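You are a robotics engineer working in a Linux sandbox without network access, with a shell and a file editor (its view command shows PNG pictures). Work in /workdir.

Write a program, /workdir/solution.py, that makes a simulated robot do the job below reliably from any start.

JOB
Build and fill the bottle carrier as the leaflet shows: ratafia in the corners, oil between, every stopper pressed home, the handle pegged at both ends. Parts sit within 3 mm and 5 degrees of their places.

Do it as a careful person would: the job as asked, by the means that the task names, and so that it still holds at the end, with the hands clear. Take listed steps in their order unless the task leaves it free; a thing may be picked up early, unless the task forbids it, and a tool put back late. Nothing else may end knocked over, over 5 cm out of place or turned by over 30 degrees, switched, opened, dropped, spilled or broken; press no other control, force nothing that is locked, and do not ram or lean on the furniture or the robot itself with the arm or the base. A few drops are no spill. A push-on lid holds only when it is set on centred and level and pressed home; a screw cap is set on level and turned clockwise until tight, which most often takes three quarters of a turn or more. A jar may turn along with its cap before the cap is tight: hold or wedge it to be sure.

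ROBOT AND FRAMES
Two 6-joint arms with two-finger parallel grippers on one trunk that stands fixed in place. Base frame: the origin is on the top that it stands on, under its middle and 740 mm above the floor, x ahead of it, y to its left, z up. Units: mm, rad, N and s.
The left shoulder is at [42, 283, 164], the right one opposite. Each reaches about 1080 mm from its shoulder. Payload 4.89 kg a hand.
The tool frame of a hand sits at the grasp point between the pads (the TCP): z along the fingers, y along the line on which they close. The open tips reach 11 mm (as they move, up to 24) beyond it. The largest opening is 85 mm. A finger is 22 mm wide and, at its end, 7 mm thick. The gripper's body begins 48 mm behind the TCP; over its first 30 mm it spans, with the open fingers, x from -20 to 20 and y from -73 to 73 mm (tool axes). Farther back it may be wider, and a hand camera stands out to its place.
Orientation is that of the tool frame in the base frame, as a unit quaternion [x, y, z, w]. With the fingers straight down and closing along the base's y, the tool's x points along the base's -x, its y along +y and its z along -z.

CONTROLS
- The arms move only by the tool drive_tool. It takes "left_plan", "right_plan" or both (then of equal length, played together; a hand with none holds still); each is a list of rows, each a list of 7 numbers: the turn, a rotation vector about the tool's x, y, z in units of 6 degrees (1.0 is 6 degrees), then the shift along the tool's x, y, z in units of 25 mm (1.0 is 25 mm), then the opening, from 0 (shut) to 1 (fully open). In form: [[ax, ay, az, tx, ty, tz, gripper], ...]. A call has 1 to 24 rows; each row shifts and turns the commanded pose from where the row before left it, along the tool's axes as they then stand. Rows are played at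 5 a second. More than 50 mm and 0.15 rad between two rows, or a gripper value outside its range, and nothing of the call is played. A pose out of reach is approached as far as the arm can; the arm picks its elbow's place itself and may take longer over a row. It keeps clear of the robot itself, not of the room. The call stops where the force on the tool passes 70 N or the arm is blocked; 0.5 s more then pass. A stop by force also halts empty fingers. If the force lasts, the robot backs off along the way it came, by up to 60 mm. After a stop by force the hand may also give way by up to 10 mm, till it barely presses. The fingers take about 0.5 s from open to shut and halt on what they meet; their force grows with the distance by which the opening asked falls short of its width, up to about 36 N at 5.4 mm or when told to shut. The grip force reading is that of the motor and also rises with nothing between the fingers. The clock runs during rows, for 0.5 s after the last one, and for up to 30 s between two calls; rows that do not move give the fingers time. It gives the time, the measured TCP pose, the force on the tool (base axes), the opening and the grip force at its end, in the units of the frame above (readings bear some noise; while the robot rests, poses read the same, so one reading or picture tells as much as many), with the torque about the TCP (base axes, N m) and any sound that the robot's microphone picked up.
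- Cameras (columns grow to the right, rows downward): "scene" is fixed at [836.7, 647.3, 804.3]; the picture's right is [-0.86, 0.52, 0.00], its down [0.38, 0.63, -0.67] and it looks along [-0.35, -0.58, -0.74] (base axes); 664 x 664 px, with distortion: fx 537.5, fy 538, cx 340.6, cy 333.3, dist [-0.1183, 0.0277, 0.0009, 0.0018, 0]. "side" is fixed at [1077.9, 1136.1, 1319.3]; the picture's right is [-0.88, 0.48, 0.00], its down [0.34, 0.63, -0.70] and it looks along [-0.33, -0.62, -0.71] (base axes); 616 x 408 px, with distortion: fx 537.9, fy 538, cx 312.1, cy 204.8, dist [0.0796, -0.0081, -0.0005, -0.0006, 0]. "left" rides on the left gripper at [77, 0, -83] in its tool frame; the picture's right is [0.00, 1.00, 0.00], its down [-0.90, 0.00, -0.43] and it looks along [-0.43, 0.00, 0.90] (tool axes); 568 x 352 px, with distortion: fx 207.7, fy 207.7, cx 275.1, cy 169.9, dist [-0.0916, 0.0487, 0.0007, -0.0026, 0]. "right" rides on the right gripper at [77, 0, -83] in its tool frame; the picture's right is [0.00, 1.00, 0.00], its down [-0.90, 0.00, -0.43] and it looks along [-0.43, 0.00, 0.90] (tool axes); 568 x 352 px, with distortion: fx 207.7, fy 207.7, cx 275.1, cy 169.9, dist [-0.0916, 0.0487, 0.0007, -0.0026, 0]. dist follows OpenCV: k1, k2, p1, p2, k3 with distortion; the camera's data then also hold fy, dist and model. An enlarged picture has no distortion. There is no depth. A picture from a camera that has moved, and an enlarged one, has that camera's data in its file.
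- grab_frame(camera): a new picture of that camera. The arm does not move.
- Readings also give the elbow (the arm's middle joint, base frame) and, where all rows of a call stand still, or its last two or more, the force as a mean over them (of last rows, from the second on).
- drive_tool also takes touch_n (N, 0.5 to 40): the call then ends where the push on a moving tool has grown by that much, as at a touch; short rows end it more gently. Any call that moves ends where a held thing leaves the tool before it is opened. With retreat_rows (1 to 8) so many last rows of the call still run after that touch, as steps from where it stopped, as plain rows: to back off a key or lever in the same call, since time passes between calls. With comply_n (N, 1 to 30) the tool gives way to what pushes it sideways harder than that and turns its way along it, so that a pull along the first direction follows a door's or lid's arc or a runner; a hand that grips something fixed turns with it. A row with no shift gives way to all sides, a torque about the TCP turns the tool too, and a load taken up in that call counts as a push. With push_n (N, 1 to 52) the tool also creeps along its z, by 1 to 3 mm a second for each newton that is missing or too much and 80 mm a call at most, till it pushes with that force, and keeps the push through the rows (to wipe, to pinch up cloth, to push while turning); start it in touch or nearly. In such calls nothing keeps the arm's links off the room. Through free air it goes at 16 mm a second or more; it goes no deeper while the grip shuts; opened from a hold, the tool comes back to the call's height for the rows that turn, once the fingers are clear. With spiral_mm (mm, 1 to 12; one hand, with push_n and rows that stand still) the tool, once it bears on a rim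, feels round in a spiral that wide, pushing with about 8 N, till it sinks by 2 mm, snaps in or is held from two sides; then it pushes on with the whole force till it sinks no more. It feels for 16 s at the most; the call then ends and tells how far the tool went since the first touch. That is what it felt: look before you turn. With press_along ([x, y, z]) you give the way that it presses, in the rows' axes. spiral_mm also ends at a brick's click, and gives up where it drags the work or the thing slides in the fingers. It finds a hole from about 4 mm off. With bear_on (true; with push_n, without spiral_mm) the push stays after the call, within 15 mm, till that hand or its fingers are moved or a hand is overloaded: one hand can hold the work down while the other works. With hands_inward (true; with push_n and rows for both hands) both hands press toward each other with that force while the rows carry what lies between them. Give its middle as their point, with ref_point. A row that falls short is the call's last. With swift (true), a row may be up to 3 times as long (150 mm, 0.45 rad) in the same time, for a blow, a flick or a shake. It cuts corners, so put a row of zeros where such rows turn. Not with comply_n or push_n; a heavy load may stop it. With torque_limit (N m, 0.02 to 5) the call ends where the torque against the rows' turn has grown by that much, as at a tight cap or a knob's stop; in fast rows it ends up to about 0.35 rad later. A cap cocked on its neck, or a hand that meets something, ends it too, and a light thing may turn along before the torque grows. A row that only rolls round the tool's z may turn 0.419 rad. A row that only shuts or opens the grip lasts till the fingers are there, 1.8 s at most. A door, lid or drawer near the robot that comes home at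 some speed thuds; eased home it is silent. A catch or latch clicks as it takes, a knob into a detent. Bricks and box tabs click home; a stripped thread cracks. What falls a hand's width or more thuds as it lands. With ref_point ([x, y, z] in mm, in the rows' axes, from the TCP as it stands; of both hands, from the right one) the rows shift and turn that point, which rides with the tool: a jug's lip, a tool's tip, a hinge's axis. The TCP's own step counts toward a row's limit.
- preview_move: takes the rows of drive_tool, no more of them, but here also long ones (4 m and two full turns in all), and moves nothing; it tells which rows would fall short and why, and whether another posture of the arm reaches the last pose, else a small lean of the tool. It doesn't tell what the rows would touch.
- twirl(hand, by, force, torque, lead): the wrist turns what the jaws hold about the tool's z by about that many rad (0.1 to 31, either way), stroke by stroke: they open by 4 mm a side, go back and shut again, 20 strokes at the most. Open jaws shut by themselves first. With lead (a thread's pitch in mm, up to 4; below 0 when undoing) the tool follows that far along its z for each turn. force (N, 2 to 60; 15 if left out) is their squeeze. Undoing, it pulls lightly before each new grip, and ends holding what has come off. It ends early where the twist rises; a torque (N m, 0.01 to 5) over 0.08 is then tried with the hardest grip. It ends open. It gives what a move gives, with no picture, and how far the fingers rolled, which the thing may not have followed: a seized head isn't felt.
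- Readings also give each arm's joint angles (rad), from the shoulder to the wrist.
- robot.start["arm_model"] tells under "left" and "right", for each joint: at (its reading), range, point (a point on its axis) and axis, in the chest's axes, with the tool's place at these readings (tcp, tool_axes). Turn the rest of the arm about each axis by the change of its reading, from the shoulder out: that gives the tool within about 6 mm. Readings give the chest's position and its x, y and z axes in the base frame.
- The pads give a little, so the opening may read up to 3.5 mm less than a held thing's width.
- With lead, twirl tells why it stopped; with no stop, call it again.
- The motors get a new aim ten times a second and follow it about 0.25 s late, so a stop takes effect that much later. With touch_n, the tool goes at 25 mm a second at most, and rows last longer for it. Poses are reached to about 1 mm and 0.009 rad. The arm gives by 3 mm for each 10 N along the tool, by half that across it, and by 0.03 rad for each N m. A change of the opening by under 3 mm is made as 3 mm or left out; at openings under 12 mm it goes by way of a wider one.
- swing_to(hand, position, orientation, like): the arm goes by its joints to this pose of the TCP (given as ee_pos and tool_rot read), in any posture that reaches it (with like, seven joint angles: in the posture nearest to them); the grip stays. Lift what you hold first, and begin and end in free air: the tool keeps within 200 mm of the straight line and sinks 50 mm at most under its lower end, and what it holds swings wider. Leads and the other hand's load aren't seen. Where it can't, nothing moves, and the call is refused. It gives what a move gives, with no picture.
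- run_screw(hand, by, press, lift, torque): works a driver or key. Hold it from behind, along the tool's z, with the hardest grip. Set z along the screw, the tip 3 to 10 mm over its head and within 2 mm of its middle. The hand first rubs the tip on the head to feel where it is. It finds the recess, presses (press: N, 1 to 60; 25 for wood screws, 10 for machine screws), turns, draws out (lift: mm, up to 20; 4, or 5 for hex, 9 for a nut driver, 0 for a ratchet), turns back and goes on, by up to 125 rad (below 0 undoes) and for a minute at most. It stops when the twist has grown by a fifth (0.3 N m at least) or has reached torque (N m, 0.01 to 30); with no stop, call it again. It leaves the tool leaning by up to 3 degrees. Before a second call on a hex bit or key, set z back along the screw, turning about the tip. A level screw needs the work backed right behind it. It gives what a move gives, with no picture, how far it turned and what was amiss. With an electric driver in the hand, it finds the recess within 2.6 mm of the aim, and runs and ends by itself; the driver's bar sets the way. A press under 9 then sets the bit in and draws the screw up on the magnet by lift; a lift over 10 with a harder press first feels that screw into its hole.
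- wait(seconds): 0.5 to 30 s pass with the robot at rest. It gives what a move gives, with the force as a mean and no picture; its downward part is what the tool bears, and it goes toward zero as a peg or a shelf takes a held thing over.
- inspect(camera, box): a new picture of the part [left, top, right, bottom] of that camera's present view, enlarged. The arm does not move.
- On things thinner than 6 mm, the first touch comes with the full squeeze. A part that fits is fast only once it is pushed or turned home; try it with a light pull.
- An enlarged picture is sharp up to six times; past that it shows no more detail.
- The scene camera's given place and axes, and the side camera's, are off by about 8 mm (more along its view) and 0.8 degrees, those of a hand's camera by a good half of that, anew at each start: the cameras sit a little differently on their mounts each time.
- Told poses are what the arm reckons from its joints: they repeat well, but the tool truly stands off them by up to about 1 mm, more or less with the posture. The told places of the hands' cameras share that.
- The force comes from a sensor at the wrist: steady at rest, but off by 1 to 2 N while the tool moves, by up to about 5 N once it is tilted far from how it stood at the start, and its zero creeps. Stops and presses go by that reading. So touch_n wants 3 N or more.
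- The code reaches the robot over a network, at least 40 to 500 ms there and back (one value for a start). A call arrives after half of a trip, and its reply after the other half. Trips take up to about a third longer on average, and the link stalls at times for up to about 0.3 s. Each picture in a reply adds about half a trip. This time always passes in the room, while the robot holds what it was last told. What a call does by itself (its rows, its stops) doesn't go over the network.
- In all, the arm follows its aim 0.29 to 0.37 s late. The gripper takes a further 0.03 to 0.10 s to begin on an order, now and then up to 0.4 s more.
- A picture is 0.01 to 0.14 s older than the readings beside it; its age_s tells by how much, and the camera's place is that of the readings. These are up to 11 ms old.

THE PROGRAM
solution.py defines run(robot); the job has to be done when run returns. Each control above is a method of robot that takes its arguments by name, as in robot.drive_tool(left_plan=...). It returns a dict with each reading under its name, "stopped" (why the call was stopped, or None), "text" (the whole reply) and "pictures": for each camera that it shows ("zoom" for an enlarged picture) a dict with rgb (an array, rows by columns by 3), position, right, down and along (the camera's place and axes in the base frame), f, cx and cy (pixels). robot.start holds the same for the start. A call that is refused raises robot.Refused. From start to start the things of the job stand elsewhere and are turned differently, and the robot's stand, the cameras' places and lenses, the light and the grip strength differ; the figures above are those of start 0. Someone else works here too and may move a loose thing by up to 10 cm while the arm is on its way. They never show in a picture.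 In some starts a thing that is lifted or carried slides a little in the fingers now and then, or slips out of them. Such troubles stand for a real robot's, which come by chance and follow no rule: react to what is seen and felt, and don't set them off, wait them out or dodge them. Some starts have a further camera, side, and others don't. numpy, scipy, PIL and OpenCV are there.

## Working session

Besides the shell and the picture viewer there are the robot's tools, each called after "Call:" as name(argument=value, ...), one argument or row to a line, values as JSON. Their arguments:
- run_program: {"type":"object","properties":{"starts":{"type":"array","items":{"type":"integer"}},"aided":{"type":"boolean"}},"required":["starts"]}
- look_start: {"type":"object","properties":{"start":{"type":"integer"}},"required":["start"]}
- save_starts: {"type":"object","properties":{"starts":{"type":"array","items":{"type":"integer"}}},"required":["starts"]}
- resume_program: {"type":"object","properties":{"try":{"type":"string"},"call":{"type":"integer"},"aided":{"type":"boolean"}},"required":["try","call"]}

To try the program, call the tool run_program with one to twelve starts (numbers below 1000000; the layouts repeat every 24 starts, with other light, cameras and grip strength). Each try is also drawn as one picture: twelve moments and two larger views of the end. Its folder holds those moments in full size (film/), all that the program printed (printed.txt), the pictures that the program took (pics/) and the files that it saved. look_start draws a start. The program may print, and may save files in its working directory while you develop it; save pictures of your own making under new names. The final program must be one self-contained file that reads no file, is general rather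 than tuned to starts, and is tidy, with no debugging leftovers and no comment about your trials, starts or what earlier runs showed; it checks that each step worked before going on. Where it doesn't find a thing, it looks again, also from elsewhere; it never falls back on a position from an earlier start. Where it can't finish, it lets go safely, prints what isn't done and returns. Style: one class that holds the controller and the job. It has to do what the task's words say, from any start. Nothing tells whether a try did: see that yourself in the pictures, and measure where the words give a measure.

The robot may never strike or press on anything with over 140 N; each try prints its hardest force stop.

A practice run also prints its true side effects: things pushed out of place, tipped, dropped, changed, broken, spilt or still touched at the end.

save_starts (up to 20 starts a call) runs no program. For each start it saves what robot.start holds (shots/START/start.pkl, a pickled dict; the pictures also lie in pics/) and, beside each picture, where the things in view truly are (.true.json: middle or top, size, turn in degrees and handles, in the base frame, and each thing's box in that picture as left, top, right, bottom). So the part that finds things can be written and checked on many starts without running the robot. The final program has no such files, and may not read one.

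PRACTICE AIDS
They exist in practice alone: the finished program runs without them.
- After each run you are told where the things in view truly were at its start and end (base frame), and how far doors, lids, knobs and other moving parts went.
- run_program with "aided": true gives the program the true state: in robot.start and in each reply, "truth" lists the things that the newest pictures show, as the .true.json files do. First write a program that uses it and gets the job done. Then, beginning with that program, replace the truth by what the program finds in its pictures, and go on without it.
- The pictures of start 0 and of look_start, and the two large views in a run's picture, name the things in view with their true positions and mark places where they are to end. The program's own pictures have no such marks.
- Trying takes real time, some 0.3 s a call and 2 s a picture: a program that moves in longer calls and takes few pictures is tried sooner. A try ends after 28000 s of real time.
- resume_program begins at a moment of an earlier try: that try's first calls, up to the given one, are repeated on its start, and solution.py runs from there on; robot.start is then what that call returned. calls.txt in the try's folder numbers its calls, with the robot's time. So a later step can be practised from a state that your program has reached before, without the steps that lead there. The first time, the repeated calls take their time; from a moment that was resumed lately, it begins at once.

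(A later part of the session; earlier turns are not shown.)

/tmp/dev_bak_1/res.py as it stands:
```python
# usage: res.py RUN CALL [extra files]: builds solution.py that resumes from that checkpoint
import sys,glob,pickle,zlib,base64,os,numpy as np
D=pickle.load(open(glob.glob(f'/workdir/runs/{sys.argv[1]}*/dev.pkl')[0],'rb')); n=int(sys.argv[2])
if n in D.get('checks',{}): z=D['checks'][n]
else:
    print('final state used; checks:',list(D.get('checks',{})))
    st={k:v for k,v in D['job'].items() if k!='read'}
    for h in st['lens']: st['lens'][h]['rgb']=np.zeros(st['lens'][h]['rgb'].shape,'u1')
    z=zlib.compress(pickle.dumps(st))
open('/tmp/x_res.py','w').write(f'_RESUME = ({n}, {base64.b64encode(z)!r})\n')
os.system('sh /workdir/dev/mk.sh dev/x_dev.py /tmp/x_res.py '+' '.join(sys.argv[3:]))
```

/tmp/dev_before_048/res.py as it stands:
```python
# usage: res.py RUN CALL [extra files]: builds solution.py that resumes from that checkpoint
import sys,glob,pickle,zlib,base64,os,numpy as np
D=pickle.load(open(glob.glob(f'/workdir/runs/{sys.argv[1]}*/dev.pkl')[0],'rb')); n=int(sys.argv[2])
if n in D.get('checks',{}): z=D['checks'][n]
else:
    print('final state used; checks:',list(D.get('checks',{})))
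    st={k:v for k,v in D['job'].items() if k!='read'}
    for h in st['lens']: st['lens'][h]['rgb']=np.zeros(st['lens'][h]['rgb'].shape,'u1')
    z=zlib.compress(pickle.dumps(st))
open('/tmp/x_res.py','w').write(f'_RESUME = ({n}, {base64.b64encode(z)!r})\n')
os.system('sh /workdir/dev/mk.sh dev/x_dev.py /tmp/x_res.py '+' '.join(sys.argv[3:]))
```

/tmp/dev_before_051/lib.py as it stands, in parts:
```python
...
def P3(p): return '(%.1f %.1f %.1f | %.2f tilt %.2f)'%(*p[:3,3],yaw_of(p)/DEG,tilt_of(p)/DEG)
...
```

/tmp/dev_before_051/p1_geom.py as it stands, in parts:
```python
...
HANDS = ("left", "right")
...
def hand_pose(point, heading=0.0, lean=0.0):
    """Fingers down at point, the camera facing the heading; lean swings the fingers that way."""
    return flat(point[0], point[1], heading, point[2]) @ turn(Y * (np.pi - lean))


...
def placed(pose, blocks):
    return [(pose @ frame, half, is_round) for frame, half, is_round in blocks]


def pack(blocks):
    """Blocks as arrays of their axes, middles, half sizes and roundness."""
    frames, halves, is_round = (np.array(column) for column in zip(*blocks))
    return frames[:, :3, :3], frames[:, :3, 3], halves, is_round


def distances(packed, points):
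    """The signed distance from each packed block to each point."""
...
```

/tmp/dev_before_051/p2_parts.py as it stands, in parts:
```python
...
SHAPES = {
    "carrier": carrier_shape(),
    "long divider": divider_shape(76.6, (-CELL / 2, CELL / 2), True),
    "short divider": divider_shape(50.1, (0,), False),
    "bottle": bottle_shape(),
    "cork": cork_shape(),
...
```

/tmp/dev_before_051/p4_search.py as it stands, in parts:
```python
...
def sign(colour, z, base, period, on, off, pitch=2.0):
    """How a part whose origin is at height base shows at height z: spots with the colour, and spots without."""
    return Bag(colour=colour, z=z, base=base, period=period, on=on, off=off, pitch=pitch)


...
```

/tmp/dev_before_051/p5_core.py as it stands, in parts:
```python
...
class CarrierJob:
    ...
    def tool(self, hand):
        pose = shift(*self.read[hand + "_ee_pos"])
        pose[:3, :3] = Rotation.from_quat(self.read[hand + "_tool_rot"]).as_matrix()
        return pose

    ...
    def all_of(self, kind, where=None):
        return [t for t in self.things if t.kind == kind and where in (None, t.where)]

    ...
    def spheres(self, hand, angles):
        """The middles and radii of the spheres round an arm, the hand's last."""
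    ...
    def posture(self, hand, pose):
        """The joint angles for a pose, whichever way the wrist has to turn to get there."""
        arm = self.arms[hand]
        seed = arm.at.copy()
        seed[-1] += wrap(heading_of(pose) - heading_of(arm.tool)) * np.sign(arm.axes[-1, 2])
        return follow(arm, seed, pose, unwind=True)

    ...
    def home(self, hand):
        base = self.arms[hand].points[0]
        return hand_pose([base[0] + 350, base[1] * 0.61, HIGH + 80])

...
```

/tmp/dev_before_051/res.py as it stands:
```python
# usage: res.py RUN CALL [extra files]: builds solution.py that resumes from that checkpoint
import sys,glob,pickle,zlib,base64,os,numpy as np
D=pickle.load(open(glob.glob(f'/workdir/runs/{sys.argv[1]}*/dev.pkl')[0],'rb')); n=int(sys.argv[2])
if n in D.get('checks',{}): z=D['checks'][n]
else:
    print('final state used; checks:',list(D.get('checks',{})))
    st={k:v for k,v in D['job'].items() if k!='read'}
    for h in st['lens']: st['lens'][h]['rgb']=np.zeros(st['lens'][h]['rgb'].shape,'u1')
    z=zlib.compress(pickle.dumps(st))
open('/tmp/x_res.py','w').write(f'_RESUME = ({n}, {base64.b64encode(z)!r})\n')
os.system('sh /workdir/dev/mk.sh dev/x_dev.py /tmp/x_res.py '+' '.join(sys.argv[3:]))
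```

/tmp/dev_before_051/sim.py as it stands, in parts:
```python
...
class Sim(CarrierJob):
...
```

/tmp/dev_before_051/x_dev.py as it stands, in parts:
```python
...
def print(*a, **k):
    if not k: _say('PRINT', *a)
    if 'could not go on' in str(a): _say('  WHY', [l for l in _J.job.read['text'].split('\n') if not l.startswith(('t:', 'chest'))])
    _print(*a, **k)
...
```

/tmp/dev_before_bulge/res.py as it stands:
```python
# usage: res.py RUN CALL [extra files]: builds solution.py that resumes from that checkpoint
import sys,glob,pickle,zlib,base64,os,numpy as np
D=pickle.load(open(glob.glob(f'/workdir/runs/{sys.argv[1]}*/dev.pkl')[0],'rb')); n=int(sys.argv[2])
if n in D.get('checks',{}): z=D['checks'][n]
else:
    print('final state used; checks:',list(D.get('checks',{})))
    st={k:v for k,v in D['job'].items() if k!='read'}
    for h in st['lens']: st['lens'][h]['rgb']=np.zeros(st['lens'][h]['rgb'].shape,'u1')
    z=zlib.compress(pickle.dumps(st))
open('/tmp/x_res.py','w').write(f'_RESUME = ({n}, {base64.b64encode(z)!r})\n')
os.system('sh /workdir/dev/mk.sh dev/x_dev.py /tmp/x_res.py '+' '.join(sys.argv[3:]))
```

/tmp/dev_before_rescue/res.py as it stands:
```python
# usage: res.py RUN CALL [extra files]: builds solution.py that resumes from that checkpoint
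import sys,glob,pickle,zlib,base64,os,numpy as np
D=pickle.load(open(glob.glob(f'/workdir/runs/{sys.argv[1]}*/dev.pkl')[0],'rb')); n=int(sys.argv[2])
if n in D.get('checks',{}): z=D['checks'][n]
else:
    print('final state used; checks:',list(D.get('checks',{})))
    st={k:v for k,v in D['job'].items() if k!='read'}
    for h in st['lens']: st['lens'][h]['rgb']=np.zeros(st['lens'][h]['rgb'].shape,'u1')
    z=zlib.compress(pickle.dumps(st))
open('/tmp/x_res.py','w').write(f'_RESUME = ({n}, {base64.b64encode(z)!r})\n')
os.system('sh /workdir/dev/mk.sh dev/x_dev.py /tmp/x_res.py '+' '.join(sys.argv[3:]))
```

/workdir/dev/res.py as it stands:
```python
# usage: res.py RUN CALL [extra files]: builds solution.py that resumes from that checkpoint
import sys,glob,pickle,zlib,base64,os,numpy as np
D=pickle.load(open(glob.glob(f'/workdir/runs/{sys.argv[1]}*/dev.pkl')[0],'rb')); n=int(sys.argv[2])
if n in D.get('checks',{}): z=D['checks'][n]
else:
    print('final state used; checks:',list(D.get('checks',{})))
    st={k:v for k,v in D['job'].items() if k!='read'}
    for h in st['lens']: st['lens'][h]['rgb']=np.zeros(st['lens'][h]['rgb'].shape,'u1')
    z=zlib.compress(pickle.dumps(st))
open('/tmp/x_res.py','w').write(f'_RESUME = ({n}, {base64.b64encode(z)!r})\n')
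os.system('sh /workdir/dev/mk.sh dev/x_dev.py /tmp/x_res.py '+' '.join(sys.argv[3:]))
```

```bash
cd /workdir; grep -E "fit[0-9]+ (handle|long|short)|PRINT" runs/051_start97/log.txt | cut -c1-170; cat /tmp/sim_all.txt | cut -c1-200; python3 dev/res.py 047_start144 292
```

```text
1217.3 #487   fit40 handle [25] sh 0.98 n 181 d [0.2 -0.2 0.3] [-0.2 0.0 0.1] (516.4 -70.8 12.3|45.2 t0.2)
1414.5 #549 PRINT The carrier is built and filled.
0 FAIL no clear way for the right hand in fill/take_for/pick/pick/travel seat 4 least -2 rows 880 cpu 32 ['ARMHIT left -2 in go/scan q0.14/-0.28/0.1 leaflet h260 a-2 c99', 'VIEWS 9', 'moved carrier 28
1 FAIL no clear way for the left hand in fill/take_for/bring_to_hand/relocate/pick/pick/travel seat 2 least 4 rows 616 cpu 38 ['VIEWS 9', 'moved carrier 122mm 30deg']
3 ok least 12 rows 2725 cpu 87 ['moved peg 0mm 30deg']
2 FAIL there is no room to work at the carrier's ends in make_room seat 0 least 11 rows 247 cpu 113 []
4 ok least 5 rows 2593 cpu 87 []
5 ok least 10 rows 2600 cpu 81 ['moved peg 0mm 60deg']
6 ok least 6 rows 2675 cpu 126 ['moved carrier 63mm 20deg', 'moved peg 0mm 60deg']
7 ok least 2 rows 2469 cpu 143 ['VIEWS 9', 'moved carrier 0mm -10deg']
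9 ok least 5 rows 2616 cpu 115 []
8 ok least 8 rows 2658 cpu 188 ['moved carrier 0mm -20deg', 'moved peg 156mm -150deg']
10 ok least 11 rows 2729 cpu 102 ['moved peg 0mm -60deg']
11 ok least 9 rows 2661 cpu 93 ['moved peg 0mm -60deg']
12 ok least 6 rows 2636 cpu 87 ['moved peg 0mm 30deg']
13 ok least 7 rows 2593 cpu 78 ['moved peg 0mm -60deg']
14 ok least 9 rows 2674 cpu 93 ['moved peg 20mm -30deg']
15 ok least 6 rows 3078 cpu 131 ['moved carrier 20mm 0deg', 'moved peg 221mm 30deg', 'moved peg 72mm 120deg']
17 FAIL no clear way for the left hand in fill/take_for/pick/pick/travel seat 0 least 20 rows 304 cpu 9 ['VIEWS 9', 'moved carrier 28mm -10deg']
16 ok least 6 rows 2588 cpu 96 ['moved peg 20mm -30deg', 'moved peg 28mm -0deg']
2141 solution.py
```

Call:
resume_program(
  try="047_start144",
  call=292,
)

```text
start 144: the program ran to its end; ended at 1157 s after 183 calls; force stops 0; side effects: none; picture: runs/052_start144/film.png
truly, at the start (base frame, mm): wooden bottle carrier middle [457.0, 30.0, 29.0], turned 80.0 degrees; long divider middle [364.0, -179.0, 37.0], turned 71.0 degrees; short divider middle [448.0, -209.0, 37.0], turned 71.0 degrees; short divider middle [406.0, -194.0, 37.0], turned 71.0 degrees; small ratafia bottle middle [586.0, -118.0, 63.0], turned 41.0 degrees; small oil bottle middle [594.0, -231.0, 63.0], turned 72.0 degrees; small ratafia bottle middle [538.0, -306.0, 63.0], turned 177.0 degrees; small ratafia bottle middle [525.0, 221.0, 63.0], turned 115.0 degrees; small oil bottle middle [497.0, 336.0, 63.0], turned -22.0 degrees; small ratafia bottle middle [600.0, 235.0, 63.0], turned 90.0 degrees; carrier handle middle [412.0, 441.0, 100.0], turned -178.0 degrees; handle peg middle [640.0, 25.0, 9.0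], turned -91.0 degrees; handle peg middle [565.0, 114.0, 9.0], turned 103.0 degrees; cork stopper middle [418.0, 221.0, 21.0], turned 94.0 degrees; cork stopper middle [415.0, 269.0, 21.0], turned 94.0 degrees; cork stopper middle [412.0, 317.0, 21.0], turned 94.0 degrees
truly, at the end (base frame, mm): wooden bottle carrier middle [437.0, 9.0, 29.0], turned 120.0 degrees; long divider middle [437.0, 9.0, 31.0], turned 120.0 degrees; short divider middle [424.0, 32.0, 31.0], turned 30.0 degrees; short divider middle [450.0, -14.0, 31.0], turned 30.0 degrees; small ratafia bottle middle [434.0, 68.0, 69.0], turned 40.0 degrees; small oil bottle middle [415.0, -3.0, 69.0], turned 102.0 degrees; small ratafia bottle middle [388.0, 42.0, 69.0], turned -153.0 degrees; small ratafia bottle middle [448.0, 242.0, 37.0], turned 98.0 degrees; small oil bottle middle [460.0, 22.0, 69.0], turned 66.0 degrees; small ratafia bottle middle [441.0, -50.0, 69.0], turned 30.0 degrees; carrier handle middle [412.0, 441.0, 100.0], turned -178.0 degrees; handle peg middle [640.0, 25.0, 9.0], turned -91.0 degrees; handle peg middle [565.0, 114.0, 9.0], turned 103.0 degrees; cork stopper middle [415.0, 220.0, 21.0], turned 95.0 degrees; cork stopper middle [412.0, 269.0, 21.0], turned 94.0 degrees; cork stopper middle [412.0, 316.0, 21.0], turned 93.0 degrees
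Trouble: no bottle was found within reach
Trouble: no bottle was found within reach
Trouble: no bottle was found within reach
Trouble: no bottle was found within reach
Not done: bottle not in place; cork not in place; cork not in place; cork not in place; cork not in place; cork not in place; cork not in place; handle not in place; peg not in place; peg not in place
```

```bash
cd /workdir; cat /tmp/sim_all.txt | cut -c1-400 | grep -v " ok "; tail -7 /tmp/sim_all.txt | cut -c1-200;  grep -E "TRACE|PRINT|STOCK" runs/052_start144/log.txt | cut -c1-220
```

```text
0 FAIL no clear way for the right hand in fill/take_for/pick/pick/travel seat 4 least -2 rows 880 cpu 32 ['ARMHIT left -2 in go/scan q0.14/-0.28/0.1 leaflet h260 a-2 c99', 'VIEWS 9', 'moved carrier 28mm 50deg']
1 FAIL no clear way for the left hand in fill/take_for/bring_to_hand/relocate/pick/pick/travel seat 2 least 4 rows 616 cpu 38 ['VIEWS 9', 'moved carrier 122mm 30deg']
2 FAIL there is no room to work at the carrier's ends in make_room seat 0 least 11 rows 247 cpu 113 []
17 FAIL no clear way for the left hand in fill/take_for/pick/pick/travel seat 0 least 20 rows 304 cpu 9 ['VIEWS 9', 'moved carrier 28mm -10deg']
16 ok least 6 rows 2588 cpu 96 ['moved peg 20mm -30deg', 'moved peg 28mm -0deg']
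19 ok least 0 rows 2761 cpu 142 ['moved carrier 57mm 50deg']
18 ok least 3 rows 2970 cpu 164 ['moved carrier 20mm 20deg', 'moved peg 0mm 30deg', 'moved peg 0mm -30deg']
20 ok least 1 rows 2850 cpu 101 ['moved carrier 0mm 20deg', 'moved peg 60mm 60deg', 'moved peg 0mm -30deg']
21 ok least 2 rows 2676 cpu 103 ['moved peg 0mm -30deg']
23 ok least 3 rows 2643 cpu 92 ['moved peg 45mm 90deg']
22 ok least 5 rows 2774 cpu 101 ['moved peg 0mm 30deg', 'moved peg 20mm 0deg']
 650.8 #292 PRINT Trouble: no bottle was found within reach
 718.7 #320 STOCK False leafle(277.1 88.6 0.0|6.7 t0.0) carrie(437.0 8.4 0.0|119.8 t0.0) handle(413.1 440.5 12.0|1.6 t0.0) cork(367.0 217.8 6.0|0.0 t0.0) cork(412.7 316.3 6.0|0.0 t0.0) cork(363.1 313.9 6.0|0.0 t0.0) cork
 774.9 #340 STOCK False leafle(277.2 88.3 0.0|6.7 t0.0) carrie(437.0 8.3 0.0|119.7 t0.0) handle(413.3 440.6 12.0|1.7 t0.0) cork(412.7 316.2 6.0|0.0 t0.0) cork(366.9 217.5 6.0|0.0 t0.0) cork(363.1 313.9 6.0|0.0 t0.0) cork
 813.3 #351 TRACE fit0 bottle [21, 22, 23, 24] cloud 689 [469.2 235.5 35.4] -> (460.5 186.2 102.2|72.5 t37.6) zz -0.79 sh 0.39 merit 0.19 n 138 low -4.2
 813.3 #351 PRINT Trouble: no bottle was found within reach
 882.0 #377 STOCK False leafle(278.0 83.3 0.0|6.8 t0.0) carrie(437.1 8.4 0.0|119.8 t0.0) handle(413.4 440.4 12.0|1.6 t0.0) cork(364.2 313.5 6.0|0.0 t0.0) cork(367.4 217.3 6.0|0.0 t0.0) cork(412.9 315.9 6.0|0.0 t0.0) cork
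 949.3 #403 STOCK False leafle(278.1 83.0 0.0|6.8 t0.0) carrie(437.2 8.4 0.0|119.7 t0.0) handle(413.1 440.5 12.0|-178.4 t0.0) cork(363.2 314.1 6.0|0.0 t0.0) cork(412.5 315.8 6.0|0.0 t0.0) cork(414.5 218.3 6.0|0.0 t0.0) c
 987.0 #414 TRACE fit1 bottle [49, 50, 51, 52] cloud 695 [469.1 235.6 35.8] -> (462.7 187.4 99.5|91.9 t40.2) zz -0.76 sh 0.41 merit 0.20 n 150 low -3.7
 987.0 #414 PRINT Trouble: no bottle was found within reach
1057.2 #440 STOCK False leafle(280.5 88.7 0.0|5.9 t0.0) carrie(437.0 8.4 0.0|119.8 t0.0) handle(413.3 440.6 12.0|1.6 t0.0) cork(366.8 217.5 6.0|0.0 t0.0) cork(412.6 316.2 6.0|0.0 t0.0) cork(364.0 314.0 6.0|0.0 t0.0) cork
1124.4 #466 STOCK False leafle(280.5 88.5 0.0|5.9 t0.0) carrie(437.0 8.3 0.0|119.7 t0.0) handle(413.2 440.7 12.0|1.7 t0.0) cork(366.4 217.5 6.0|0.0 t0.0) cork(412.4 316.2 6.0|0.0 t0.0) cork(363.4 314.1 6.0|0.0 t0.0) cork
1156.7 #475 TRACE fit2 bottle [77, 78, 79, 80] cloud 657 [469.4 235.5 35.4] -> (507.3 229.0 20.7|-11.1 t74.7) zz 0.26 sh 0.74 merit 0.33 n 449 low -0.5
1156.7 #475 PRINT Trouble: no bottle was found within reach
1156.7 #475 PRINT Not done: bottle not in place; cork not in place; cork not in place; cork not in place; cork not in place; cork not in place; cork not in place; handle not in place; peg not in place; peg not in place
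```

```bash
cd /workdir; cat dev/p4_search.py
```

```text
# ---------------------------------------------------------------- searching the table

TABLE = np.array([[-60.0, -600.0], [740.0, 600.0]])


def level_grid(corners, z, pitch):
    return np.stack(np.meshgrid(*(np.arange(a, b, pitch) for a, b in corners.T), [z], indexing="ij"), -1)[:, :, 0]


def tints(view):
    """A picture's colours as log ratios to the bare table's, which is the greenest large area in it."""
    if not hasattr(view, "tints"):
        logs = np.log(view.rgb.astype(np.float32) + 8)
        pixels = project(view, level_grid(TABLE, 0, 8))
        colours = sample(logs, pixels)[in_picture(view, pixels)]
        warmth = colours[:, 0] - colours[:, 1]
        view.tints = logs - np.median(colours[abs(warmth - np.percentile(warmth, 20)) < 0.06], axis=0)
    return view.tints


def uncovered_tints(view, blocks=()):
    """A picture's tints, infinite where its blockers or the blocks stand."""
    image = tints(view).copy()
    for block in view.blockers + list(blocks):
        corners = skin([block], 15 if block[2] else np.inf)
        if apply(inv(view.pose), corners)[:, 2].min() > 5:
            cv2.fillConvexPoly(image, cv2.convexHull(project(view, corners).astype(np.int32)), (np.inf,) * 3)
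    return image


def colours_of(tint):
    """How light, how warm and how yellow tints are; those that are not known count as the table's."""
    red, green, blue = np.moveaxis(np.nan_to_num(tint, posinf=0), -1, 0)
    return Bag(light=red, warm=red - green, yellow=green - blue)


def colours_at(views, points):
    """The colours in which most of the views show a grid of points."""
    images, strips = [uncovered_tints(view) for view in views], []
    for strip in np.array_split(points, len(points) // 40 + 1):
        pixels = [project(view, strip) for view in views]
        layers = np.sort(np.stack([np.where(in_picture(view, at)[..., None], sample(image, at), np.inf)
                                   for view, image, at in zip(views, images, pixels)], -1))
        count = np.isfinite(layers).sum(axis=-1, keepdims=True)
        strips.append(sum(np.take_along_axis(layers, k, -1) for k in (np.maximum(count - 1, 0) // 2, count // 2)) / 2)
    return colours_of(np.vstack(strips)[..., 0])


def ramp(value, low, high):
    return np.clip((value - low) / (high - low), 0, 1)


def pale_wood(c):
    return np.maximum(c.light + c.warm, -0.2) * ramp(c.yellow, 0.7, 0.45) * ramp(c.warm, 0.0, 0.25)


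def brown(c):
    return 2.2 * np.clip(c.warm, 0, 0.42) * ramp(c.light, 0.7, 0.5) * ramp(c.yellow, 0.5, 0.3)


def paper(c):
    return ramp(c.light, 0.1, 0.6) * ramp(c.warm, 0.4, 0.3) * ramp(c.yellow, 0.4, 0.2)


def glass(c):
    return 2.6 * np.maximum(c.warm, c.yellow / 2)


def lightness(c):
    return np.clip(c.light, -2, 0.3) + 2


def dots(*corners, count=12):
    """Points along the path through the corners."""
    corners = np.array(corners, float)
    return np.vstack([np.linspace(a, b, count, endpoint=len(corners) == 2) for a, b in zip(corners, corners[1:])])


def outline_dots(x, y, count=8):
    return dots((x, y), (-x, y), (-x, -y), (x, -y), (x, y), count=count)


def arc(radius, start=0.0, length=2 * np.pi):
    angles = start + np.linspace(0, length, 10, endpoint=False)
    return radius * np.c_[np.cos(angles), np.sin(angles)]


def half_arcs(radius):
    return [arc(radius, k * np.pi / 2, np.pi) for k in range(4)]


def sign(colour, z, base, period, on, off, pitch=2.0):
    """How a part whose origin is at height base shows at height z: spots with the colour, and spots without."""
    return Bag(colour=colour, z=z, base=base, period=period, on=on, off=off, pitch=pitch)


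def bar_sign(z, base, half, gap):
    on = [dots((0, 0), (s * (half - 24), 0), count=6) for s in SIDES]
    on += [dots((s * (half - 22), 0), (s * (half - 3), 0), count=5) for s in SIDES]
    off = [dots((-half, s * gap), (half, s * gap)) for s in SIDES]
    off.append(np.vstack([dots((s * (half + 6), 0), (s * (half + 13), 0), count=3) for s in SIDES]))
    return sign(pale_wood, z, base, np.pi, on, off)


SIGNS = {
    "leaflet": sign(paper, 4, 0, 2 * np.pi, [dots((-7, 0), (-7, s * 202)) for s in SIDES],
                    [dots((7, -200), (7, 200), count=20)] + [dots((-5, s * 218), (-20, s * 232), count=4) for s in SIDES], 4),
    "carrier": sign(pale_wood, RIM, 0, np.pi, [outline_dots(81, 54.5)], [outline_dots(92, 65.5)]),
    "handle": bar_sign(176, 12, 92, 20),
    "long divider": bar_sign(60, 12, 76, 10),
    "short divider": bar_sign(60, 12, 50, 10),
    "cork": sign(pale_wood, 34, 6, 0, [arc(4), arc(10)], half_arcs(19)),
    "bottle": sign(lightness, BOTTLE_HEIGHT - 1, 0, 0, half_arcs(10.5), [arc(2), arc(5.5)], 1.5),
    "peg": sign(brown, 12, 9, 2 * np.pi, [outline_dots(6, 6, 2), dots((11, 0), (25, 0), count=5)],
                [dots((15, 10), (30, 10), (38, 0), (30, -10), (15, -10), count=3),
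                 dots((8, 16), (-16, 16), (-16, -16), (8, -16), count=4)], 1.5),
}


def table_top(views):
    """The outline of the table, as far as the views show it."""
    grid = level_grid(TABLE, 0, 6)
    colours = colours_at(views, grid)
    bare = (colours.warm < 0.08) & (abs(colours.yellow) < 0.12) & (abs(colours.light) < 0.6) & (colours.light != 0)
    return cv2.convexHull(grid[ndimage.binary_opening(bare, iterations=3)][:, :2].astype(np.float32))


def within(outline, point):
    """How far a point lies inside an outline."""
    return cv2.pointPolygonTest(outline, (float(point[0]), float(point[1])), True)


def spots(kind, views, corners, table, known, most):
    """The poses on the table, outside of the known blocks, at which the views look most like a part."""
    look = SIGNS[kind]
    grid = level_grid(corners, look.z, look.pitch)
    plan = look.colour(colours_at(views, grid)).astype(np.float32)
    on_table = cv2.fillConvexPoly(np.zeros(plan.shape, np.uint8), ((table - corners[0]) / look.pitch).astype(np.int32)[..., ::-1], 1)
    anchors, stride = np.flatnonzero((plan > 0.3) & (on_table > 0)), (plan.shape[1], 1)
    reach = max(np.linalg.norm(region, axis=1).max() for region in look.on) / look.pitch
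    rows = []
    for yaw in np.linspace(0, look.period, int(look.period * reach / 1.3) + 1, endpoint=False):
        regions = [np.round(region @ turn(Z * yaw)[:2, :2].T / look.pitch).astype(int) @ stride for region in look.on + look.off]
        middles, weakest, strongest = anchors - regions[0][0], np.full(len(anchors), np.inf), np.zeros(len(anchors))
        for k, region in enumerate(regions):
            mean = sum(plan.take(middles + offset, mode="clip") for offset in region) / len(region)
            weakest, strongest = (np.minimum(weakest, mean), strongest) if k < len(look.on) else (weakest, np.maximum(strongest, mean))
            keep = weakest - strongest > 0.3
            middles, weakest, strongest = middles[keep], weakest[keep], strongest[keep]
        rows.append(np.c_[grid.reshape(-1, 3).take(middles, axis=0, mode="clip")[:, :2], np.full(len(middles), yaw), weakest - strongest])
    rows, found = np.vstack(rows), []
    while len(rows) and len(found) < most:
        x, y, yaw, score = rows[rows[:, 3].argmax()]
        rows = rows[np.hypot(rows[:, 0] - x, rows[:, 1] - y) > 24]
        if within(table, (x, y)) > 5 and distance_to(known, np.array([[x, y, z] for z in (4, 30, 60)])).min() > 5:
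            found.append((flat(x, y, yaw, look.base), score))
    return found


def holds_oil(views, bottle):
    points = apply(bottle, level_grid(np.array([[-6, -6], [7, 7]]), 75, 3))
    return np.median(colours_at(views, points).yellow) > 0.5


def best_views(views, pose, most=5):
    """The views that show a place from nearest by."""
    point = pose[:3, 3] + Z * 40
    showing = [view for view in views if in_picture(view, project(view, point), 15)
               and not hidden(view.pose[:3, 3], point[None], view.blockers)[0]]
    return sorted(showing, key=lambda view: np.linalg.norm(view.pose[:3, 3] - point))[:most]


def find(kind, views, corners, table, known, most, least):
    """The poses of up to so many parts of a kind that have at least that merit, the likeliest first."""
    found = []
    for pose, score in spots(kind, views, corners, table, known, most + 3):
        seen_in = best_views(views, pose)
        if seen_in:
            spin = 4 * DEG * (SIGNS[kind].period > 0) * (1 + 2 * (kind == "peg"))
            result = fit(SHAPES[kind], pose, seen_in, [6, 6, 0, 0, 0, spin], blockers=known, budget=600)
            found.append((score * (result.share * result.count / (result.count + 50 * result.share + 1)) ** 2, result.pose))
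    return [pose for merit, pose in sorted(found, key=lambda item: -item[0])[:most] if merit > least]


# ---------------------------------------------------------------- searching for a part that has fallen

def evidence(kind, view, table, known):
    """A picture that is 1 where a part's colour shows, -1 on the bare table, and 0 off it or where known blocks stand."""
    tint = uncovered_tints(view, known)
    colours = colours_of(tint)
    shows = ramp((glass if kind == "bottle" else SIGNS[kind].colour)(colours), 0.45, 0.7)
    value = 1.15 * shows - 0.85 * ramp(colours.warm, 0.25, 0.12) * (1 - shows) - 0.15
    border = np.c_[dots(*table[:, 0], table[0, 0]), np.zeros(12 * len(table))]
    border = border[apply(inv(view.pose), border)[:, 2] > 50]
    top = cv2.fillConvexPoly(np.zeros(value.shape, np.uint8), cv2.convexHull(project(view, border).astype(np.int32)), 1)
    return np.pad((value * top * np.isfinite(tint[..., 0]))[1:-1, 1:-1], 1).astype(np.float32)


def clouds(kind, views, table, known):
    """Sets of points above the table that the views agree to show in a part's colour, the largest first."""
    grid = np.array([level_grid(TABLE, z, 5) for z in np.arange(4, SHAPES[kind].skin[:, 2].max() + 35, 8)])
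    votes, voters = np.zeros((2,) + grid.shape[:-1])
    for view in views:
        vote = sample(evidence(kind, view, table, known), project(view, grid))
        votes, voters = votes + vote, voters + abs(vote)
    labels, _ = ndimage.label((votes > 2.5) & (votes > 0.7 * voters), np.ones((3, 3, 3)))
    found = [grid[cells] for cells in ndimage.value_indices(labels, ignore_value=0).values()]
    found = [cloud for cloud in found if len(cloud) > 5 and within(table, cloud.mean(axis=0)) > 0]
    return sorted(found, key=len, reverse=True)


def surface(part, count, dice):
    """Points spread evenly over a part's surface, and their normals."""
    points = dice.uniform(part.skin.min(axis=0), part.skin.max(axis=0), (100 * count, 3))
    points = points[abs(distance_to(part.blocks, points) + 0.5) < 0.5][:count]
    slopes = [distance_to(part.blocks, points + step) - distance_to(part.blocks, points - step) for step in np.eye(3) / 10]
    return points, unit(np.stack(slopes, -1))


def scatter(kind, points, cloud, count, dice):
    """Turns and places that put one of the points into the cloud; in most, the part rests square on the table or in a holder."""
    square = np.arange(count) % 4 > 0
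    turns = Rotation.from_rotvec(Z * dice.uniform(0, 2 * np.pi, (count, 1))) * Rotation.create_group("O")[dice.integers(24, size=count)]
    turns = np.where(square[:, None, None], turns.as_matrix(), Rotation.from_quat(dice.normal(size=(count, 4))).as_matrix())
    turned = points @ turns.transpose(0, 2, 1)
    places = dice.choice(cloud, count) - turned[np.arange(count), dice.integers(len(points), size=count)]
    places[square, 2] = (dice.choice([0, SIGNS[kind].base], count) - turned[..., 2].min(axis=1))[square]
    return turns, places


def trace(kind, views, table, known, cloud):
    """The pose, anyhow about the cloud, in which a part fills its colour's patch in the views; as fit gives it."""
    part, dice = SHAPES[kind], np.random.default_rng(0)
    points, normals = surface(part, 150, dice)
    middle, size = (points.min(axis=0) + points.max(axis=0)) / 2, np.linalg.norm(points.std(axis=0))
    images = [evidence(kind, view, table, known) for view in views]
    gaps = [ndimage.distance_transform_edt(image < 0.4) * np.linalg.norm(view.pose[:3, 3] - cloud[0]) / view.f
            for view, image in zip(views, images)]

    def filling(turns, places, reach):
        at = (points - middle) @ turns.transpose(0, 2, 1) + places[:, None]
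        score = np.minimum(at[..., 2].min(axis=1) + 2, 0) / 50
        for view, image, away in zip(views, images, gaps):
            near = np.where(image == 0, 0, np.maximum(2 * np.exp(-away / reach) - 1, image)).astype(np.float32)
            facing = abs((unit(places - view.pose[:3, 3])[:, None] @ turns)[:, 0] @ normals.T)
            score += (facing * sample(near, project(view, at))).sum(axis=1) / facing.sum(axis=1) / len(views)
        return score

    turns, places = scatter(kind, points - middle, cloud, 1200, dice)
    for stride in np.geomspace(size / 3, 0.6, 30):
        steps = dice.normal(size=(len(turns), 8, 6)) * stride * np.linspace(0, 1, 8)[:, None]
        turns = Rotation.from_rotvec(steps[..., 3:].reshape(-1, 3) / size).as_matrix() @ turns.repeat(8, axis=0)
        places = (places[:, None] + steps[..., :3]).reshape(-1, 3)
        scores = filling(turns, places, 0.3 + stride).reshape(-1, 8)
        best = (8 * np.arange(len(scores)) + scores.argmax(axis=1))[np.argsort(-scores.max(axis=1))]
        turns, places = turns[best[:len(best) * 7 // 8]], places[best[:len(best) * 7 // 8]]

    def fitted(about_middle):
        result = fit(part, about_middle @ shift(*-middle), views, [2.5] * 3 + [3 / size] * 3, middle, known, 800)
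        result.merit = result.share * filling(result.pose[None, :3, :3], apply(result.pose, middle)[None], 0.3)[0]
        return result

    guesses = [nudge(np.r_[place, rotvec]) for place, rotvec in zip(places, Rotation.from_matrix(turns).as_rotvec())]
    results = sorted(map(fitted, guesses), key=lambda result: -result.merit)[:2]
    results += [fitted(result.pose @ shift(*middle) @ turn(axis * np.pi)) for result in results for axis in (X, Y, Z)]
    best = max(results, key=lambda result: result.merit)
    best.pose = at_rest(kind, best.pose)
    return best


def at_rest(kind, pose):
    """A pose that looks the same: the best way up, and level with the table if it is nearly so."""
    axis, step = {"cork": (Z, 2), "bottle": (Z, 2), "peg": (X, 90)}.get(kind, (Z, 180))
    pose = max((pose @ turn(axis * spin * DEG) for spin in range(0, 360, step)), key=lambda at: at[2, 0] + at[2, 2])
    points, up = SHAPES[kind].skin, pose[2, :3]
    middle, tilt = points.mean(axis=0), np.cross(np.round(up), up)
    level = pose @ shift(*middle) @ turn(tilt) @ shift(*-middle)
    height = apply(level, points)[:, 2].min()
    return shift(z=-height) @ level if abs(up).max() > np.cos(5 * DEG) and abs(height) < 3 else pose
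```

```bash
cd /workdir; export OMP_NUM_THREADS=1 OPENBLAS_NUM_THREADS=1; diff /tmp/dev_before_048/p2_parts.py dev/p2_parts.py; cat > /tmp/t10.py <<'E'
import sys; sys.argv=['x']
exec(open('/workdir/dev/sim.py').read())
for n in (0,1,2,17,7,15,19,20):
    j=Sim(n)
    L=j.all_of('leaflet')[0]
    print(n,'leaflet',P3(L.pose))
    for hand in HANDS:
        arm=j.arms[hand]
        bl=placed(L.pose,SHAPES['leaflet'].blocks)
        for pose in (j.tool(hand),j.home(hand),hand_pose([450,0,150],0),hand_pose([650,0,150],0), hand_pose([450,np.sign(arm.points[0][1])*350,150],0)):
            q=j.posture(hand,pose)
            m,r=j.spheres(hand,q)
            d=distances(pack(bl),m[:-6])-r[:-6]
            b,k=np.unravel_index(d.argmin(),d.shape)
            heel=np.flatnonzero(arm.radii==25)
            print('   ',hand,np.round(pose[:3,3]),'min %.0f block %d sphere %d r %d link %d'%(d.min(),b,k,r[k],arm.links[k]),np.round(m[k]),'heel',np.round(d[:,heel].min(axis=1)))
E
python3 /tmp/t10.py
```

```text
191,192c191,194
<     bulge = p[1] + aside * 22 + unit(elbow - p[1]) * 53
<     links = [(0, p[0] - Z * 120, p[0] + Z * 20, 66), (0, p[0], p[1] + aside * 20, 62), (1, bulge, bulge, 65), (1, p[1], elbow, 53),
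---
>     up = unit(elbow - p[1])
>     bulge, heel = p[1] + aside * 22 + up * 53, p[1] - up * 43 + np.cross(axis[1], up) * 41
>     links = [(0, p[0] - Z * 120, p[0] + Z * 20, 66), (0, p[0], p[1] + aside * 20, 62), (1, bulge, bulge, 65),
>              (1, heel - aside * 29, heel + aside * 29, 25), (1, p[1], elbow, 53),
288c290,291
<     "bottle": shifting(HANDLING["bottle"].grasps, UPRIGHT),
---
>     "bottle": shifting(HANDLING["bottle"].grasps + pinches([(0, 0, 56)], [0], 44, 62, (-45, -33, -57), depth=10, flaw=20)
>                        + pinches([(0, 0, 56)], [180], 44, 62, (45, 33), depth=10, flaw=20), UPRIGHT),
0 leaflet (278.2 88.0 0.0 | 6.84 tilt 0.00)
    left [411. 238. 345.] min -3 block 2 sphere 17 r 25 link 1 [ 89. 248. 134.] heel [ 41. 101.  -3.]
    left [410. 256. 510.] min -7 block 2 sphere 17 r 25 link 1 [ 95. 250. 131.] heel [39. 98. -7.]
    left [450.   0. 150.] min 39 block 0 sphere 22 r 53 link 1 [  8. 289. 274.] heel [116.  85.  88.]
    left [650.   0. 150.] min -19 block 0 sphere 23 r 53 link 1 [ 75. 261. 281.] heel [120.  78.  86.]
    left [450. 350. 150.] min -25 block 0 sphere 13 r 65 link 1 [ 78. 261. 216.] heel [10. 95. -4.]
    right [ 653. -282.  272.] min 84 block 0 sphere 13 r 65 link 1 [  72. -260.  215.] heel [148. 124. 141.]
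    right [ 410. -256.  510.] min 107 block 0 sphere 13 r 65 link 1 [  36. -261.  216.] heel [134. 135. 135.]
    right [450.   0. 150.] min 149 block 0 sphere 23 r 53 link 1 [  14. -285.  301.] heel [220. 161. 204.]
    right [650.   0. 150.] min 83 block 0 sphere 25 r 53 link 1 [ 104. -248.  328.] heel [217. 153. 199.]
    right [ 450. -350.  150.] min 81 block 0 sphere 13 r 65 link 1 [  78. -261.  216.] heel [126. 146. 140.]
1 leaflet (278.3 -110.2 0.0 | -3.10 tilt 0.00)
    left [600. 337. 259.] min 102 block 0 sphere 13 r 65 link 1 [ 81. 261. 217.] heel [152. 158. 166.]
    left [410. 256. 510.] min 122 block 0 sphere 13 r 65 link 1 [ 36. 261. 216.] heel [149. 161. 162.]
    left [450.   0. 150.] min 164 block 0 sphere 23 r 53 link 1 [ 14. 285. 301.] heel [228. 179. 221.]
    left [650.   0. 150.] min 106 block 0 sphere 25 r 53 link 1 [104. 248. 328.] heel [225. 172. 216.]
    left [450. 350. 150.] min 103 block 0 sphere 13 r 65 link 1 [ 78. 261. 216.] heel [146. 171. 171.]
    right [ 515. -223.  304.] min 12 block 2 sphere 16 r 25 link 1 [  83. -278.  122.] heel [64. 89. 12.]
    right [ 410. -256.  510.] min -2 block 2 sphere 16 r 25 link 1 [  97. -278.  131.] heel [49. 98. -2.]
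    right [450.   0. 150.] min 51 block 1 sphere 0 r 66 link 0 [  60. -420.   44.] heel [124.  83.  80.]
    right [650.   0. 150.] min -8 block 0 sphere 23 r 53 link 1 [  75. -261.  281.] heel [128.  77.  81.]
    right [ 450. -350.  150.] min -27 block 2 sphere 17 r 25 link 1 [ 135. -263.  128.] heel [ 22.  95. -27.]
2 leaflet (271.3 -98.0 0.0 | 6.08 tilt 0.00)
    left [529. 185. 318.] min 120 block 0 sphere 13 r 65 link 1 [ 29. 263. 217.] heel [151. 167. 172.]
    left [410. 256. 510.] min 116 block 0 sphere 13 r 65 link 1 [ 36. 262. 216.] heel [137. 172. 169.]
    left [450.   0. 150.] min 155 block 0 sphere 13 r 65 link 1 [-17. 279. 215.] heel [207. 185. 213.]
    left [650.   0. 150.] min 113 block 0 sphere 24 r 53 link 1 [ 89. 255. 304.] heel [204. 180. 209.]
    left [450. 350. 150.] min 103 block 0 sphere 13 r 65 link 1 [ 78. 261. 216.] heel [139. 178. 179.]
    right [ 500. -253.  337.] min 19 block 2 sphere 17 r 25 link 1 [  93. -250.  125.] heel [74. 92. 19.]
    right [ 410. -256.  510.] min 16 block 2 sphere 17 r 25 link 1 [  95. -249.  130.] heel [70. 97. 16.]
    right [450.   0. 150.] min 33 block 1 sphere 0 r 66 link 0 [  60. -420.   44.] heel [146.  92.  96.]
    right [650.   0. 150.] min 8 block 0 sphere 23 r 53 link 1 [  75. -261.  281.] heel [150.  87.  97.]
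    right [ 450. -350.  150.] min -22 block 2 sphere 17 r 25 link 1 [ 135. -263.  128.] heel [ 38.  95. -22.]
17 leaflet (266.9 -74.9 0.0 | 0.49 tilt 0.00)
    left [491. 272. 312.] min 82 block 0 sphere 13 r 65 link 1 [ 48. 260. 217.] heel [113. 142. 134.]
    left [410. 256. 510.] min 88 block 0 sphere 13 r 65 link 1 [ 36. 262. 216.] heel [113. 144. 132.]
    left [450.   0. 150.] min 130 block 0 sphere 23 r 53 link 1 [ 14. 285. 301.] heel [194. 153. 187.]
    left [650.   0. 150.] min 78 block 0 sphere 24 r 53 link 1 [ 89. 255. 305.] heel [191. 146. 182.]
    left [450. 350. 150.] min 71 block 0 sphere 13 r 65 link 1 [ 78. 261. 216.] heel [111. 152. 144.]
    right [ 549. -114.  346.] min 28 block 0 sphere 22 r 53 link 1 [  34. -283.  276.] heel [96. 82. 52.]
    right [ 410. -256.  510.] min -2 block 2 sphere 17 r 25 link 1 [  95. -249.  131.] heel [52. 98. -2.]
    right [450.   0. 150.] min 52 block 0 sphere 22 r 53 link 1 [   8. -289.  274.] heel [128.  86.  91.]
    right [650.   0. 150.] min -9 block 0 sphere 23 r 53 link 1 [  75. -261.  281.] heel [132.  81.  91.]
    right [ 450. -350.  150.] min -14 block 0 sphere 13 r 65 link 1 [  78. -261.  216.] heel [21. 95. -8.]
7 leaflet (273.1 -100.5 0.0 | 0.01 tilt 0.00)
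    left [514. 224. 326.] min 112 block 0 sphere 13 r 65 link 1 [ 37. 262. 217.] heel [146. 155. 159.]
    left [410. 256. 510.] min 112 block 0 sphere 13 r 65 link 1 [ 36. 261. 216.] heel [137. 161. 157.]
    left [450.   0. 150.] min 154 block 0 sphere 23 r 53 link 1 [ 14. 285. 301.] heel [214. 174. 211.]
    left [650.   0. 150.] min 102 block 0 sphere 25 r 53 link 1 [104. 248. 328.] heel [211. 167. 206.]
    left [450. 350. 150.] min 96 block 0 sphere 13 r 65 link 1 [ 78. 261. 216.] heel [136. 170. 169.]
    right [ 597. -174.  279.] min 11 block 0 sphere 22 r 53 link 1 [  55. -280.  275.] heel [89. 81. 36.]
    right [ 410. -256.  510.] min 2 block 2 sphere 16 r 25 link 1 [  97. -279.  131.] heel [54. 98.  2.]
    right [450.   0. 150.] min 49 block 1 sphere 0 r 66 link 0 [  60. -420.   44.] heel [129.  85.  84.]
    right [650.   0. 150.] min -5 block 0 sphere 23 r 53 link 1 [  75. -261.  281.] heel [133.  79.  86.]
    right [ 450. -350.  150.] min -27 block 2 sphere 17 r 25 link 1 [ 135. -264.  128.] heel [ 25.  95. -27.]
15 leaflet (394.9 124.9 0.0 | -173.93 tilt 0.00)
    left [560.  36. 309.] min 145 block 0 sphere 71 r 44 link 5 [560.  36. 451.] heel [329. 331. 394.]
    left [410. 256. 510.] min 261 block 0 sphere 0 r 66 link 0 [ 60. 420.  44.] heel [279. 280. 332.]
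    left [450.   0. 150.] min 66 block 0 sphere 71 r 44 link 5 [450.  -0. 292.] heel [342. 345. 408.]
    left [650.   0. 150.] min 46 block 0 sphere 71 r 44 link 5 [649.   0. 292.] heel [341. 343. 409.]
    left [450. 350. 150.] min 34 block 0 sphere 71 r 44 link 5 [450. 350. 292.] heel [251. 252. 299.]
    right [ 283. -266.  326.] min 359 block 0 sphere 71 r 44 link 5 [ 284. -266.  468.] heel [361. 362. 418.]
    right [ 410. -256.  510.] min 360 block 0 sphere 17 r 25 link 1 [  95. -249.  131.] heel [360. 362. 426.]
    right [450.   0. 150.] min 66 block 0 sphere 71 r 44 link 5 [450.  -0. 292.] heel [444. 447. 520.]
    right [650.   0. 150.] min 47 block 0 sphere 71 r 44 link 5 [650.  -0. 292.] heel [442. 445. 519.]
    right [ 450. -350.  150.] min 260 block 0 sphere 71 r 44 link 5 [ 450. -350.  292.] heel [333. 334. 399.]
19 leaflet (295.2 -110.7 0.0 | 1.41 tilt 0.00)
    left [538. 161. 351.] min 140 block 0 sphere 13 r 65 link 1 [ 25. 264. 217.] heel [181. 166. 186.]
    left [410. 256. 510.] min 133 block 0 sphere 13 r 65 link 1 [ 36. 261. 216.] heel [156. 173. 174.]
    left [450.   0. 150.] min 175 block 0 sphere 23 r 53 link 1 [ 14. 285. 301.] heel [234. 192. 232.]
    left [650.   0. 150.] min 117 block 0 sphere 25 r 53 link 1 [104. 248. 328.] heel [231. 186. 228.]
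    left [450. 350. 150.] min 114 block 0 sphere 13 r 65 link 1 [ 78. 261. 216.] heel [153. 181. 183.]
    right [ 474. -301.  312.] min 9 block 2 sphere 17 r 25 link 1 [ 114. -255.  130.] heel [64. 97.  9.]
    right [ 410. -256.  510.] min 27 block 2 sphere 16 r 25 link 1 [  97. -279.  131.] heel [77. 98. 27.]
    right [450.   0. 150.] min 38 block 1 sphere 0 r 66 link 0 [  60. -420.   44.] heel [153.  96. 105.]
    right [650.   0. 150.] min 18 block 0 sphere 24 r 53 link 1 [  89. -255.  304.] heel [156.  91. 106.]
    right [ 450. -350.  150.] min -10 block 2 sphere 17 r 25 link 1 [ 134. -263.  128.] heel [ 47.  95. -10.]
20 leaflet (284.2 58.8 0.0 | 2.53 tilt 0.00)
    left [514. 225. 311.] min 27 block 0 sphere 13 r 65 link 1 [ 37. 262. 217.] heel [74. 89. 29.]
    left [410. 256. 510.] min 17 block 2 sphere 17 r 25 link 1 [ 95. 249. 130.] heel [59. 97. 17.]
    left [450.   0. 150.] min 62 block 0 sphere 22 r 53 link 1 [  8. 289. 273.] heel [139.  95. 112.]
    left [650.   0. 150.] min -3 block 0 sphere 23 r 53 link 1 [ 75. 261. 281.] heel [143.  88. 110.]
    left [450. 350. 150.] min -9 block 0 sphere 13 r 65 link 1 [ 78. 261. 216.] heel [26. 95. 16.]
    right [ 546. -130.  321.] min 99 block 0 sphere 13 r 65 link 1 [  20. -265.  216.] heel [154. 119. 140.]
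    right [ 410. -256.  510.] min 86 block 0 sphere 13 r 65 link 1 [  36. -261.  216.] heel [112. 127. 115.]
    right [450.   0. 150.] min 129 block 0 sphere 23 r 53 link 1 [  14. -285.  301.] heel [202. 146. 186.]
    right [650.   0. 150.] min 64 block 0 sphere 24 r 53 link 1 [  89. -255.  304.] heel [199. 138. 180.]
    right [ 450. -350.  150.] min 61 block 0 sphere 13 r 65 link 1 [  78. -261.  216.] heel [102. 135. 121.]
```

```bash
cd /workdir; ls shots/15 shots/15/pics shots/0/pics; sed -n 12,60p dev/lib.py | cut -c1-220; cat dev/meas.py | cut -c1-200
```

```text
shots/0/pics:
000_left.json
000_left.png
000_left.true.json
000_right.json
000_right.png
000_right.true.json
000_scene.json
000_scene.png
000_scene.true.json
000_side.json
000_side.png
000_side.true.json

shots/15:
pics
start.pkl

shots/15/pics:
000_left.json
000_left.png
000_left.true.json
000_right.json
000_right.png
000_right.true.json
000_scene.json
000_scene.png
000_scene.true.json
000_side.json
000_side.png
000_side.true.json
def P3(p): return '(%.1f %.1f %.1f | %.2f tilt %.2f)'%(*p[:3,3],yaw_of(p)/DEG,tilt_of(p)/DEG)
exec(compile(''.join(open(f).read() for f in sorted(glob.glob('/workdir/dev/p[5-7]_*.py'))),'p5','exec'))
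def fake(s):
    return CarrierJob(Bag(start=start(s)))
def views_of(run,mounts=None,pre=''):
    out=[]
    for p in pickle.load(open(f'/workdir/runs/{run}/log.pkl','rb')):
        if not p['name'].startswith(pre): continue
        m=mounts[p['hand']] if mounts else CAMERA
        v=Bag(rgb=cv2.imdecode(p['png'],1),pose=p['tool']@m,f=p['f'],centre=p['centre'],blockers=placed(p['tool'],hand_blocks(max(p['width'],0))),slopes={},hand=p['hand'],tool=p['tool'],name=p['name'],width=p['width'])
        out.append(v)
    return out
from lay import things as truth_of
S8=[0,1,2,10,11,13,15,21]
def survey_views(s):
    M=pickle.load(open('/tmp/mounts.pkl','rb'))
    return views_of(f'008_start{s}',{h:M[s,h][0] for h in HANDS},'survey')

def dev(run):
    return pickle.load(open(sorted(glob.glob(f"/workdir/runs/{run}*/dev.pkl"),key=len)[0],'rb'))
def dview(D,i,pose=None):
    p=D['views'][i]
    return Bag(rgb=cv2.imdecode(p['jpg'],1),pose=p['tool']@D['mount'][p['hand']] if pose is None else pose,f=p['f'],centre=p['centre'],blockers=list(p['blockers']),slopes={},hand=p['hand'],tool=p['tool'],id=i)
def show(run,ks,cols=3,z=1,guess=False):
    D=dev(run); ims=[]
    for k in ks:
        f=D['fits'][k]
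        for i,pose in f['views']:
            im=draw(dview(D,i,pose),[(SHAPES.get(f['kind'],MOUTH),f['guess' if guess else 'pose'],f['blockers'])],z); cv2.putText(im,f'fit{k} v{i}',(4,14),0,.5,(0,255,255)); ims.append(im)
    mont(ims,cols)

def restore(run):
    D=dev(run); j=CarrierJob.__new__(CarrierJob); vars(j).update(D['job']); j.skins={}; return j
def checkpoint(run,n):
    import zlib
    D=dev(run); j=CarrierJob.__new__(CarrierJob); vars(j).update(pickle.loads(zlib.decompress(D['checks'][n]))); j.skins={}
    j.read={}
    for h in HANDS:
        j.read.update({h+'_ee_pos':j.aim[h][:3,3],h+'_tool_rot':Rotation.from_matrix(j.aim[h][:3,:3]).as_quat(),h+'_width':j.jaws[h],h+'_joint angles':j.posture(h,j.aim[h])})
    return j
import pickle,sys
exec(open('/workdir/dev/p1_geom.py').read())
from mont import mont
np.set_printoptions(precision=2,suppress=True,linewidth=200)
def load(run): return {p['name']:p for p in pickle.load(open(f'/workdir/runs/{run}/log.pkl','rb'))}
def proj(p,cam,P):
    c=apply(inv(cam),P); return np.c_[p['cx']+p['f']*c[:,0]/c[:,2],p['cy']+p['f']*c[:,1]/c[:,2]]
def ortho(p,cam,plane,x0,x1,y0,y1,s,grid=5):
    xs=np.arange(x0,x1,1/s);ys=np.arange(y1,y0,-1/s);G=np.stack(np.meshgrid(xs,ys),-1).reshape(-1,2)
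    uv=proj(p,cam,apply(plane,np.c_[G,np.zeros(len(G))])).astype('f4').reshape(len(ys),len(xs),2)
    im=cv2.remap(p['rgb'][:,:,::-1].copy(),uv[...,0],uv[...,1],cv2.INTER_CUBIC)
    im=(255*(im/255.)**.75).astype('u1'); o=im.copy()
    for x in range(int(np.ceil(x0/grid))*grid,int(x1)+1,grid):
        cv2.line(o,(int(round((x-x0)*s)),0),(int(round((x-x0)*s)),9999),(255,255,0),1); cv2.putText(im,str(x),(int((x-x0)*s)+2,12),0,.4,(255,255,255))
    for y in range(int(np.ceil(y0/grid))*grid,int(y1)+1,grid):
        cv2.line(o,(0,int(round((y1-y)*s))),(9999,int(round((y1-y)*s))),(255,255,0),1); cv2.putText(im,str(y),(2,int((y1-y)*s)-2),0,.4,(255,255,255))
    return cv2.addWeighted(im,.7,o,.3,0)
def edges(p,cam,P,T,rng):
    uv=proj(p,cam,P); t=unit(proj(p,cam,P+T*.5)-uv); n=np.c_[-t[:,1],t[:,0]]
    k=np.arange(-rng,rng+.01,.5); im=cv2.GaussianBlur(np.log(p['rgb'].astype('f4')+15),(0,0),.8)
    pr=0
    for a in(-2,0,2):
        q=(uv[:,None]+n[:,None]*k[None,:,None]+t[:,None]*a).astype('f4'); pr=pr+cv2.remap(im,q[...,0],q[...,1],cv2.INTER_LINEAR)/3
    g=np.linalg.norm(pr[:,2:]-pr[:,:-2],axis=2); i=g[:,1:-1].argmax(1)+1; r=np.arange(len(P))
    d=.5*(g[r,i-1]-g[r,i+1])/np.minimum(g[r,i-1]-2*g[r,i]+g[r,i+1],-1e-9)
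    off=k[i+1]+.5*np.clip(d,-1,1)
    ok=(uv[:,0]>8)&(uv[:,0]<560)&(uv[:,1]>8)&(uv[:,1]<343)&(g[r,i]>.04)
    return uv+n*off[:,None],n,ok
def seg(a,b,n=None):
    a=np.array(a,float);b=np.array(b,float);n=n or max(3,int(np.linalg.norm(b-a)/2.5));t=np.linspace(0,1,n)[:,None]
    return a+(b-a)*t,np.tile(unit(b-a),(n,1))
def undist(p):
    q=dict(p);K=np.array([[p['f'],0,p['cx']],[0,p.get('fy',p['f']),p['cy']],[0,0,1]])
    if 'dist' in p: q['rgb']=cv2.undistort(p['rgb'],K,np.array(p['dist']))
    return q
def ray(p,cam,uv):
    K=np.array([[p['f'],0,p['cx']],[0,p.get('fy',p['f']),p['cy']],[0,0,1]])
    n=cv2.undistortPoints(np.array([[uv]],float),K,np.array(p.get('dist',np.zeros(5))))[0,0]
    return cam[:3,3],unit(cam[:3,:3]@np.r_[n,1])
def onz(r,z): return r[0]+r[1]*(z-r[0][2])/r[1][2]
def tri(rs):
    A=sum(np.eye(3)-np.outer(d,d) for o,d in rs);b=sum((np.eye(3)-np.outer(d,d))@o for o,d in rs);return np.linalg.solve(A,b)
def start(s): return pickle.load(open(f'/workdir/shots/{s}/start.pkl','rb'))
```

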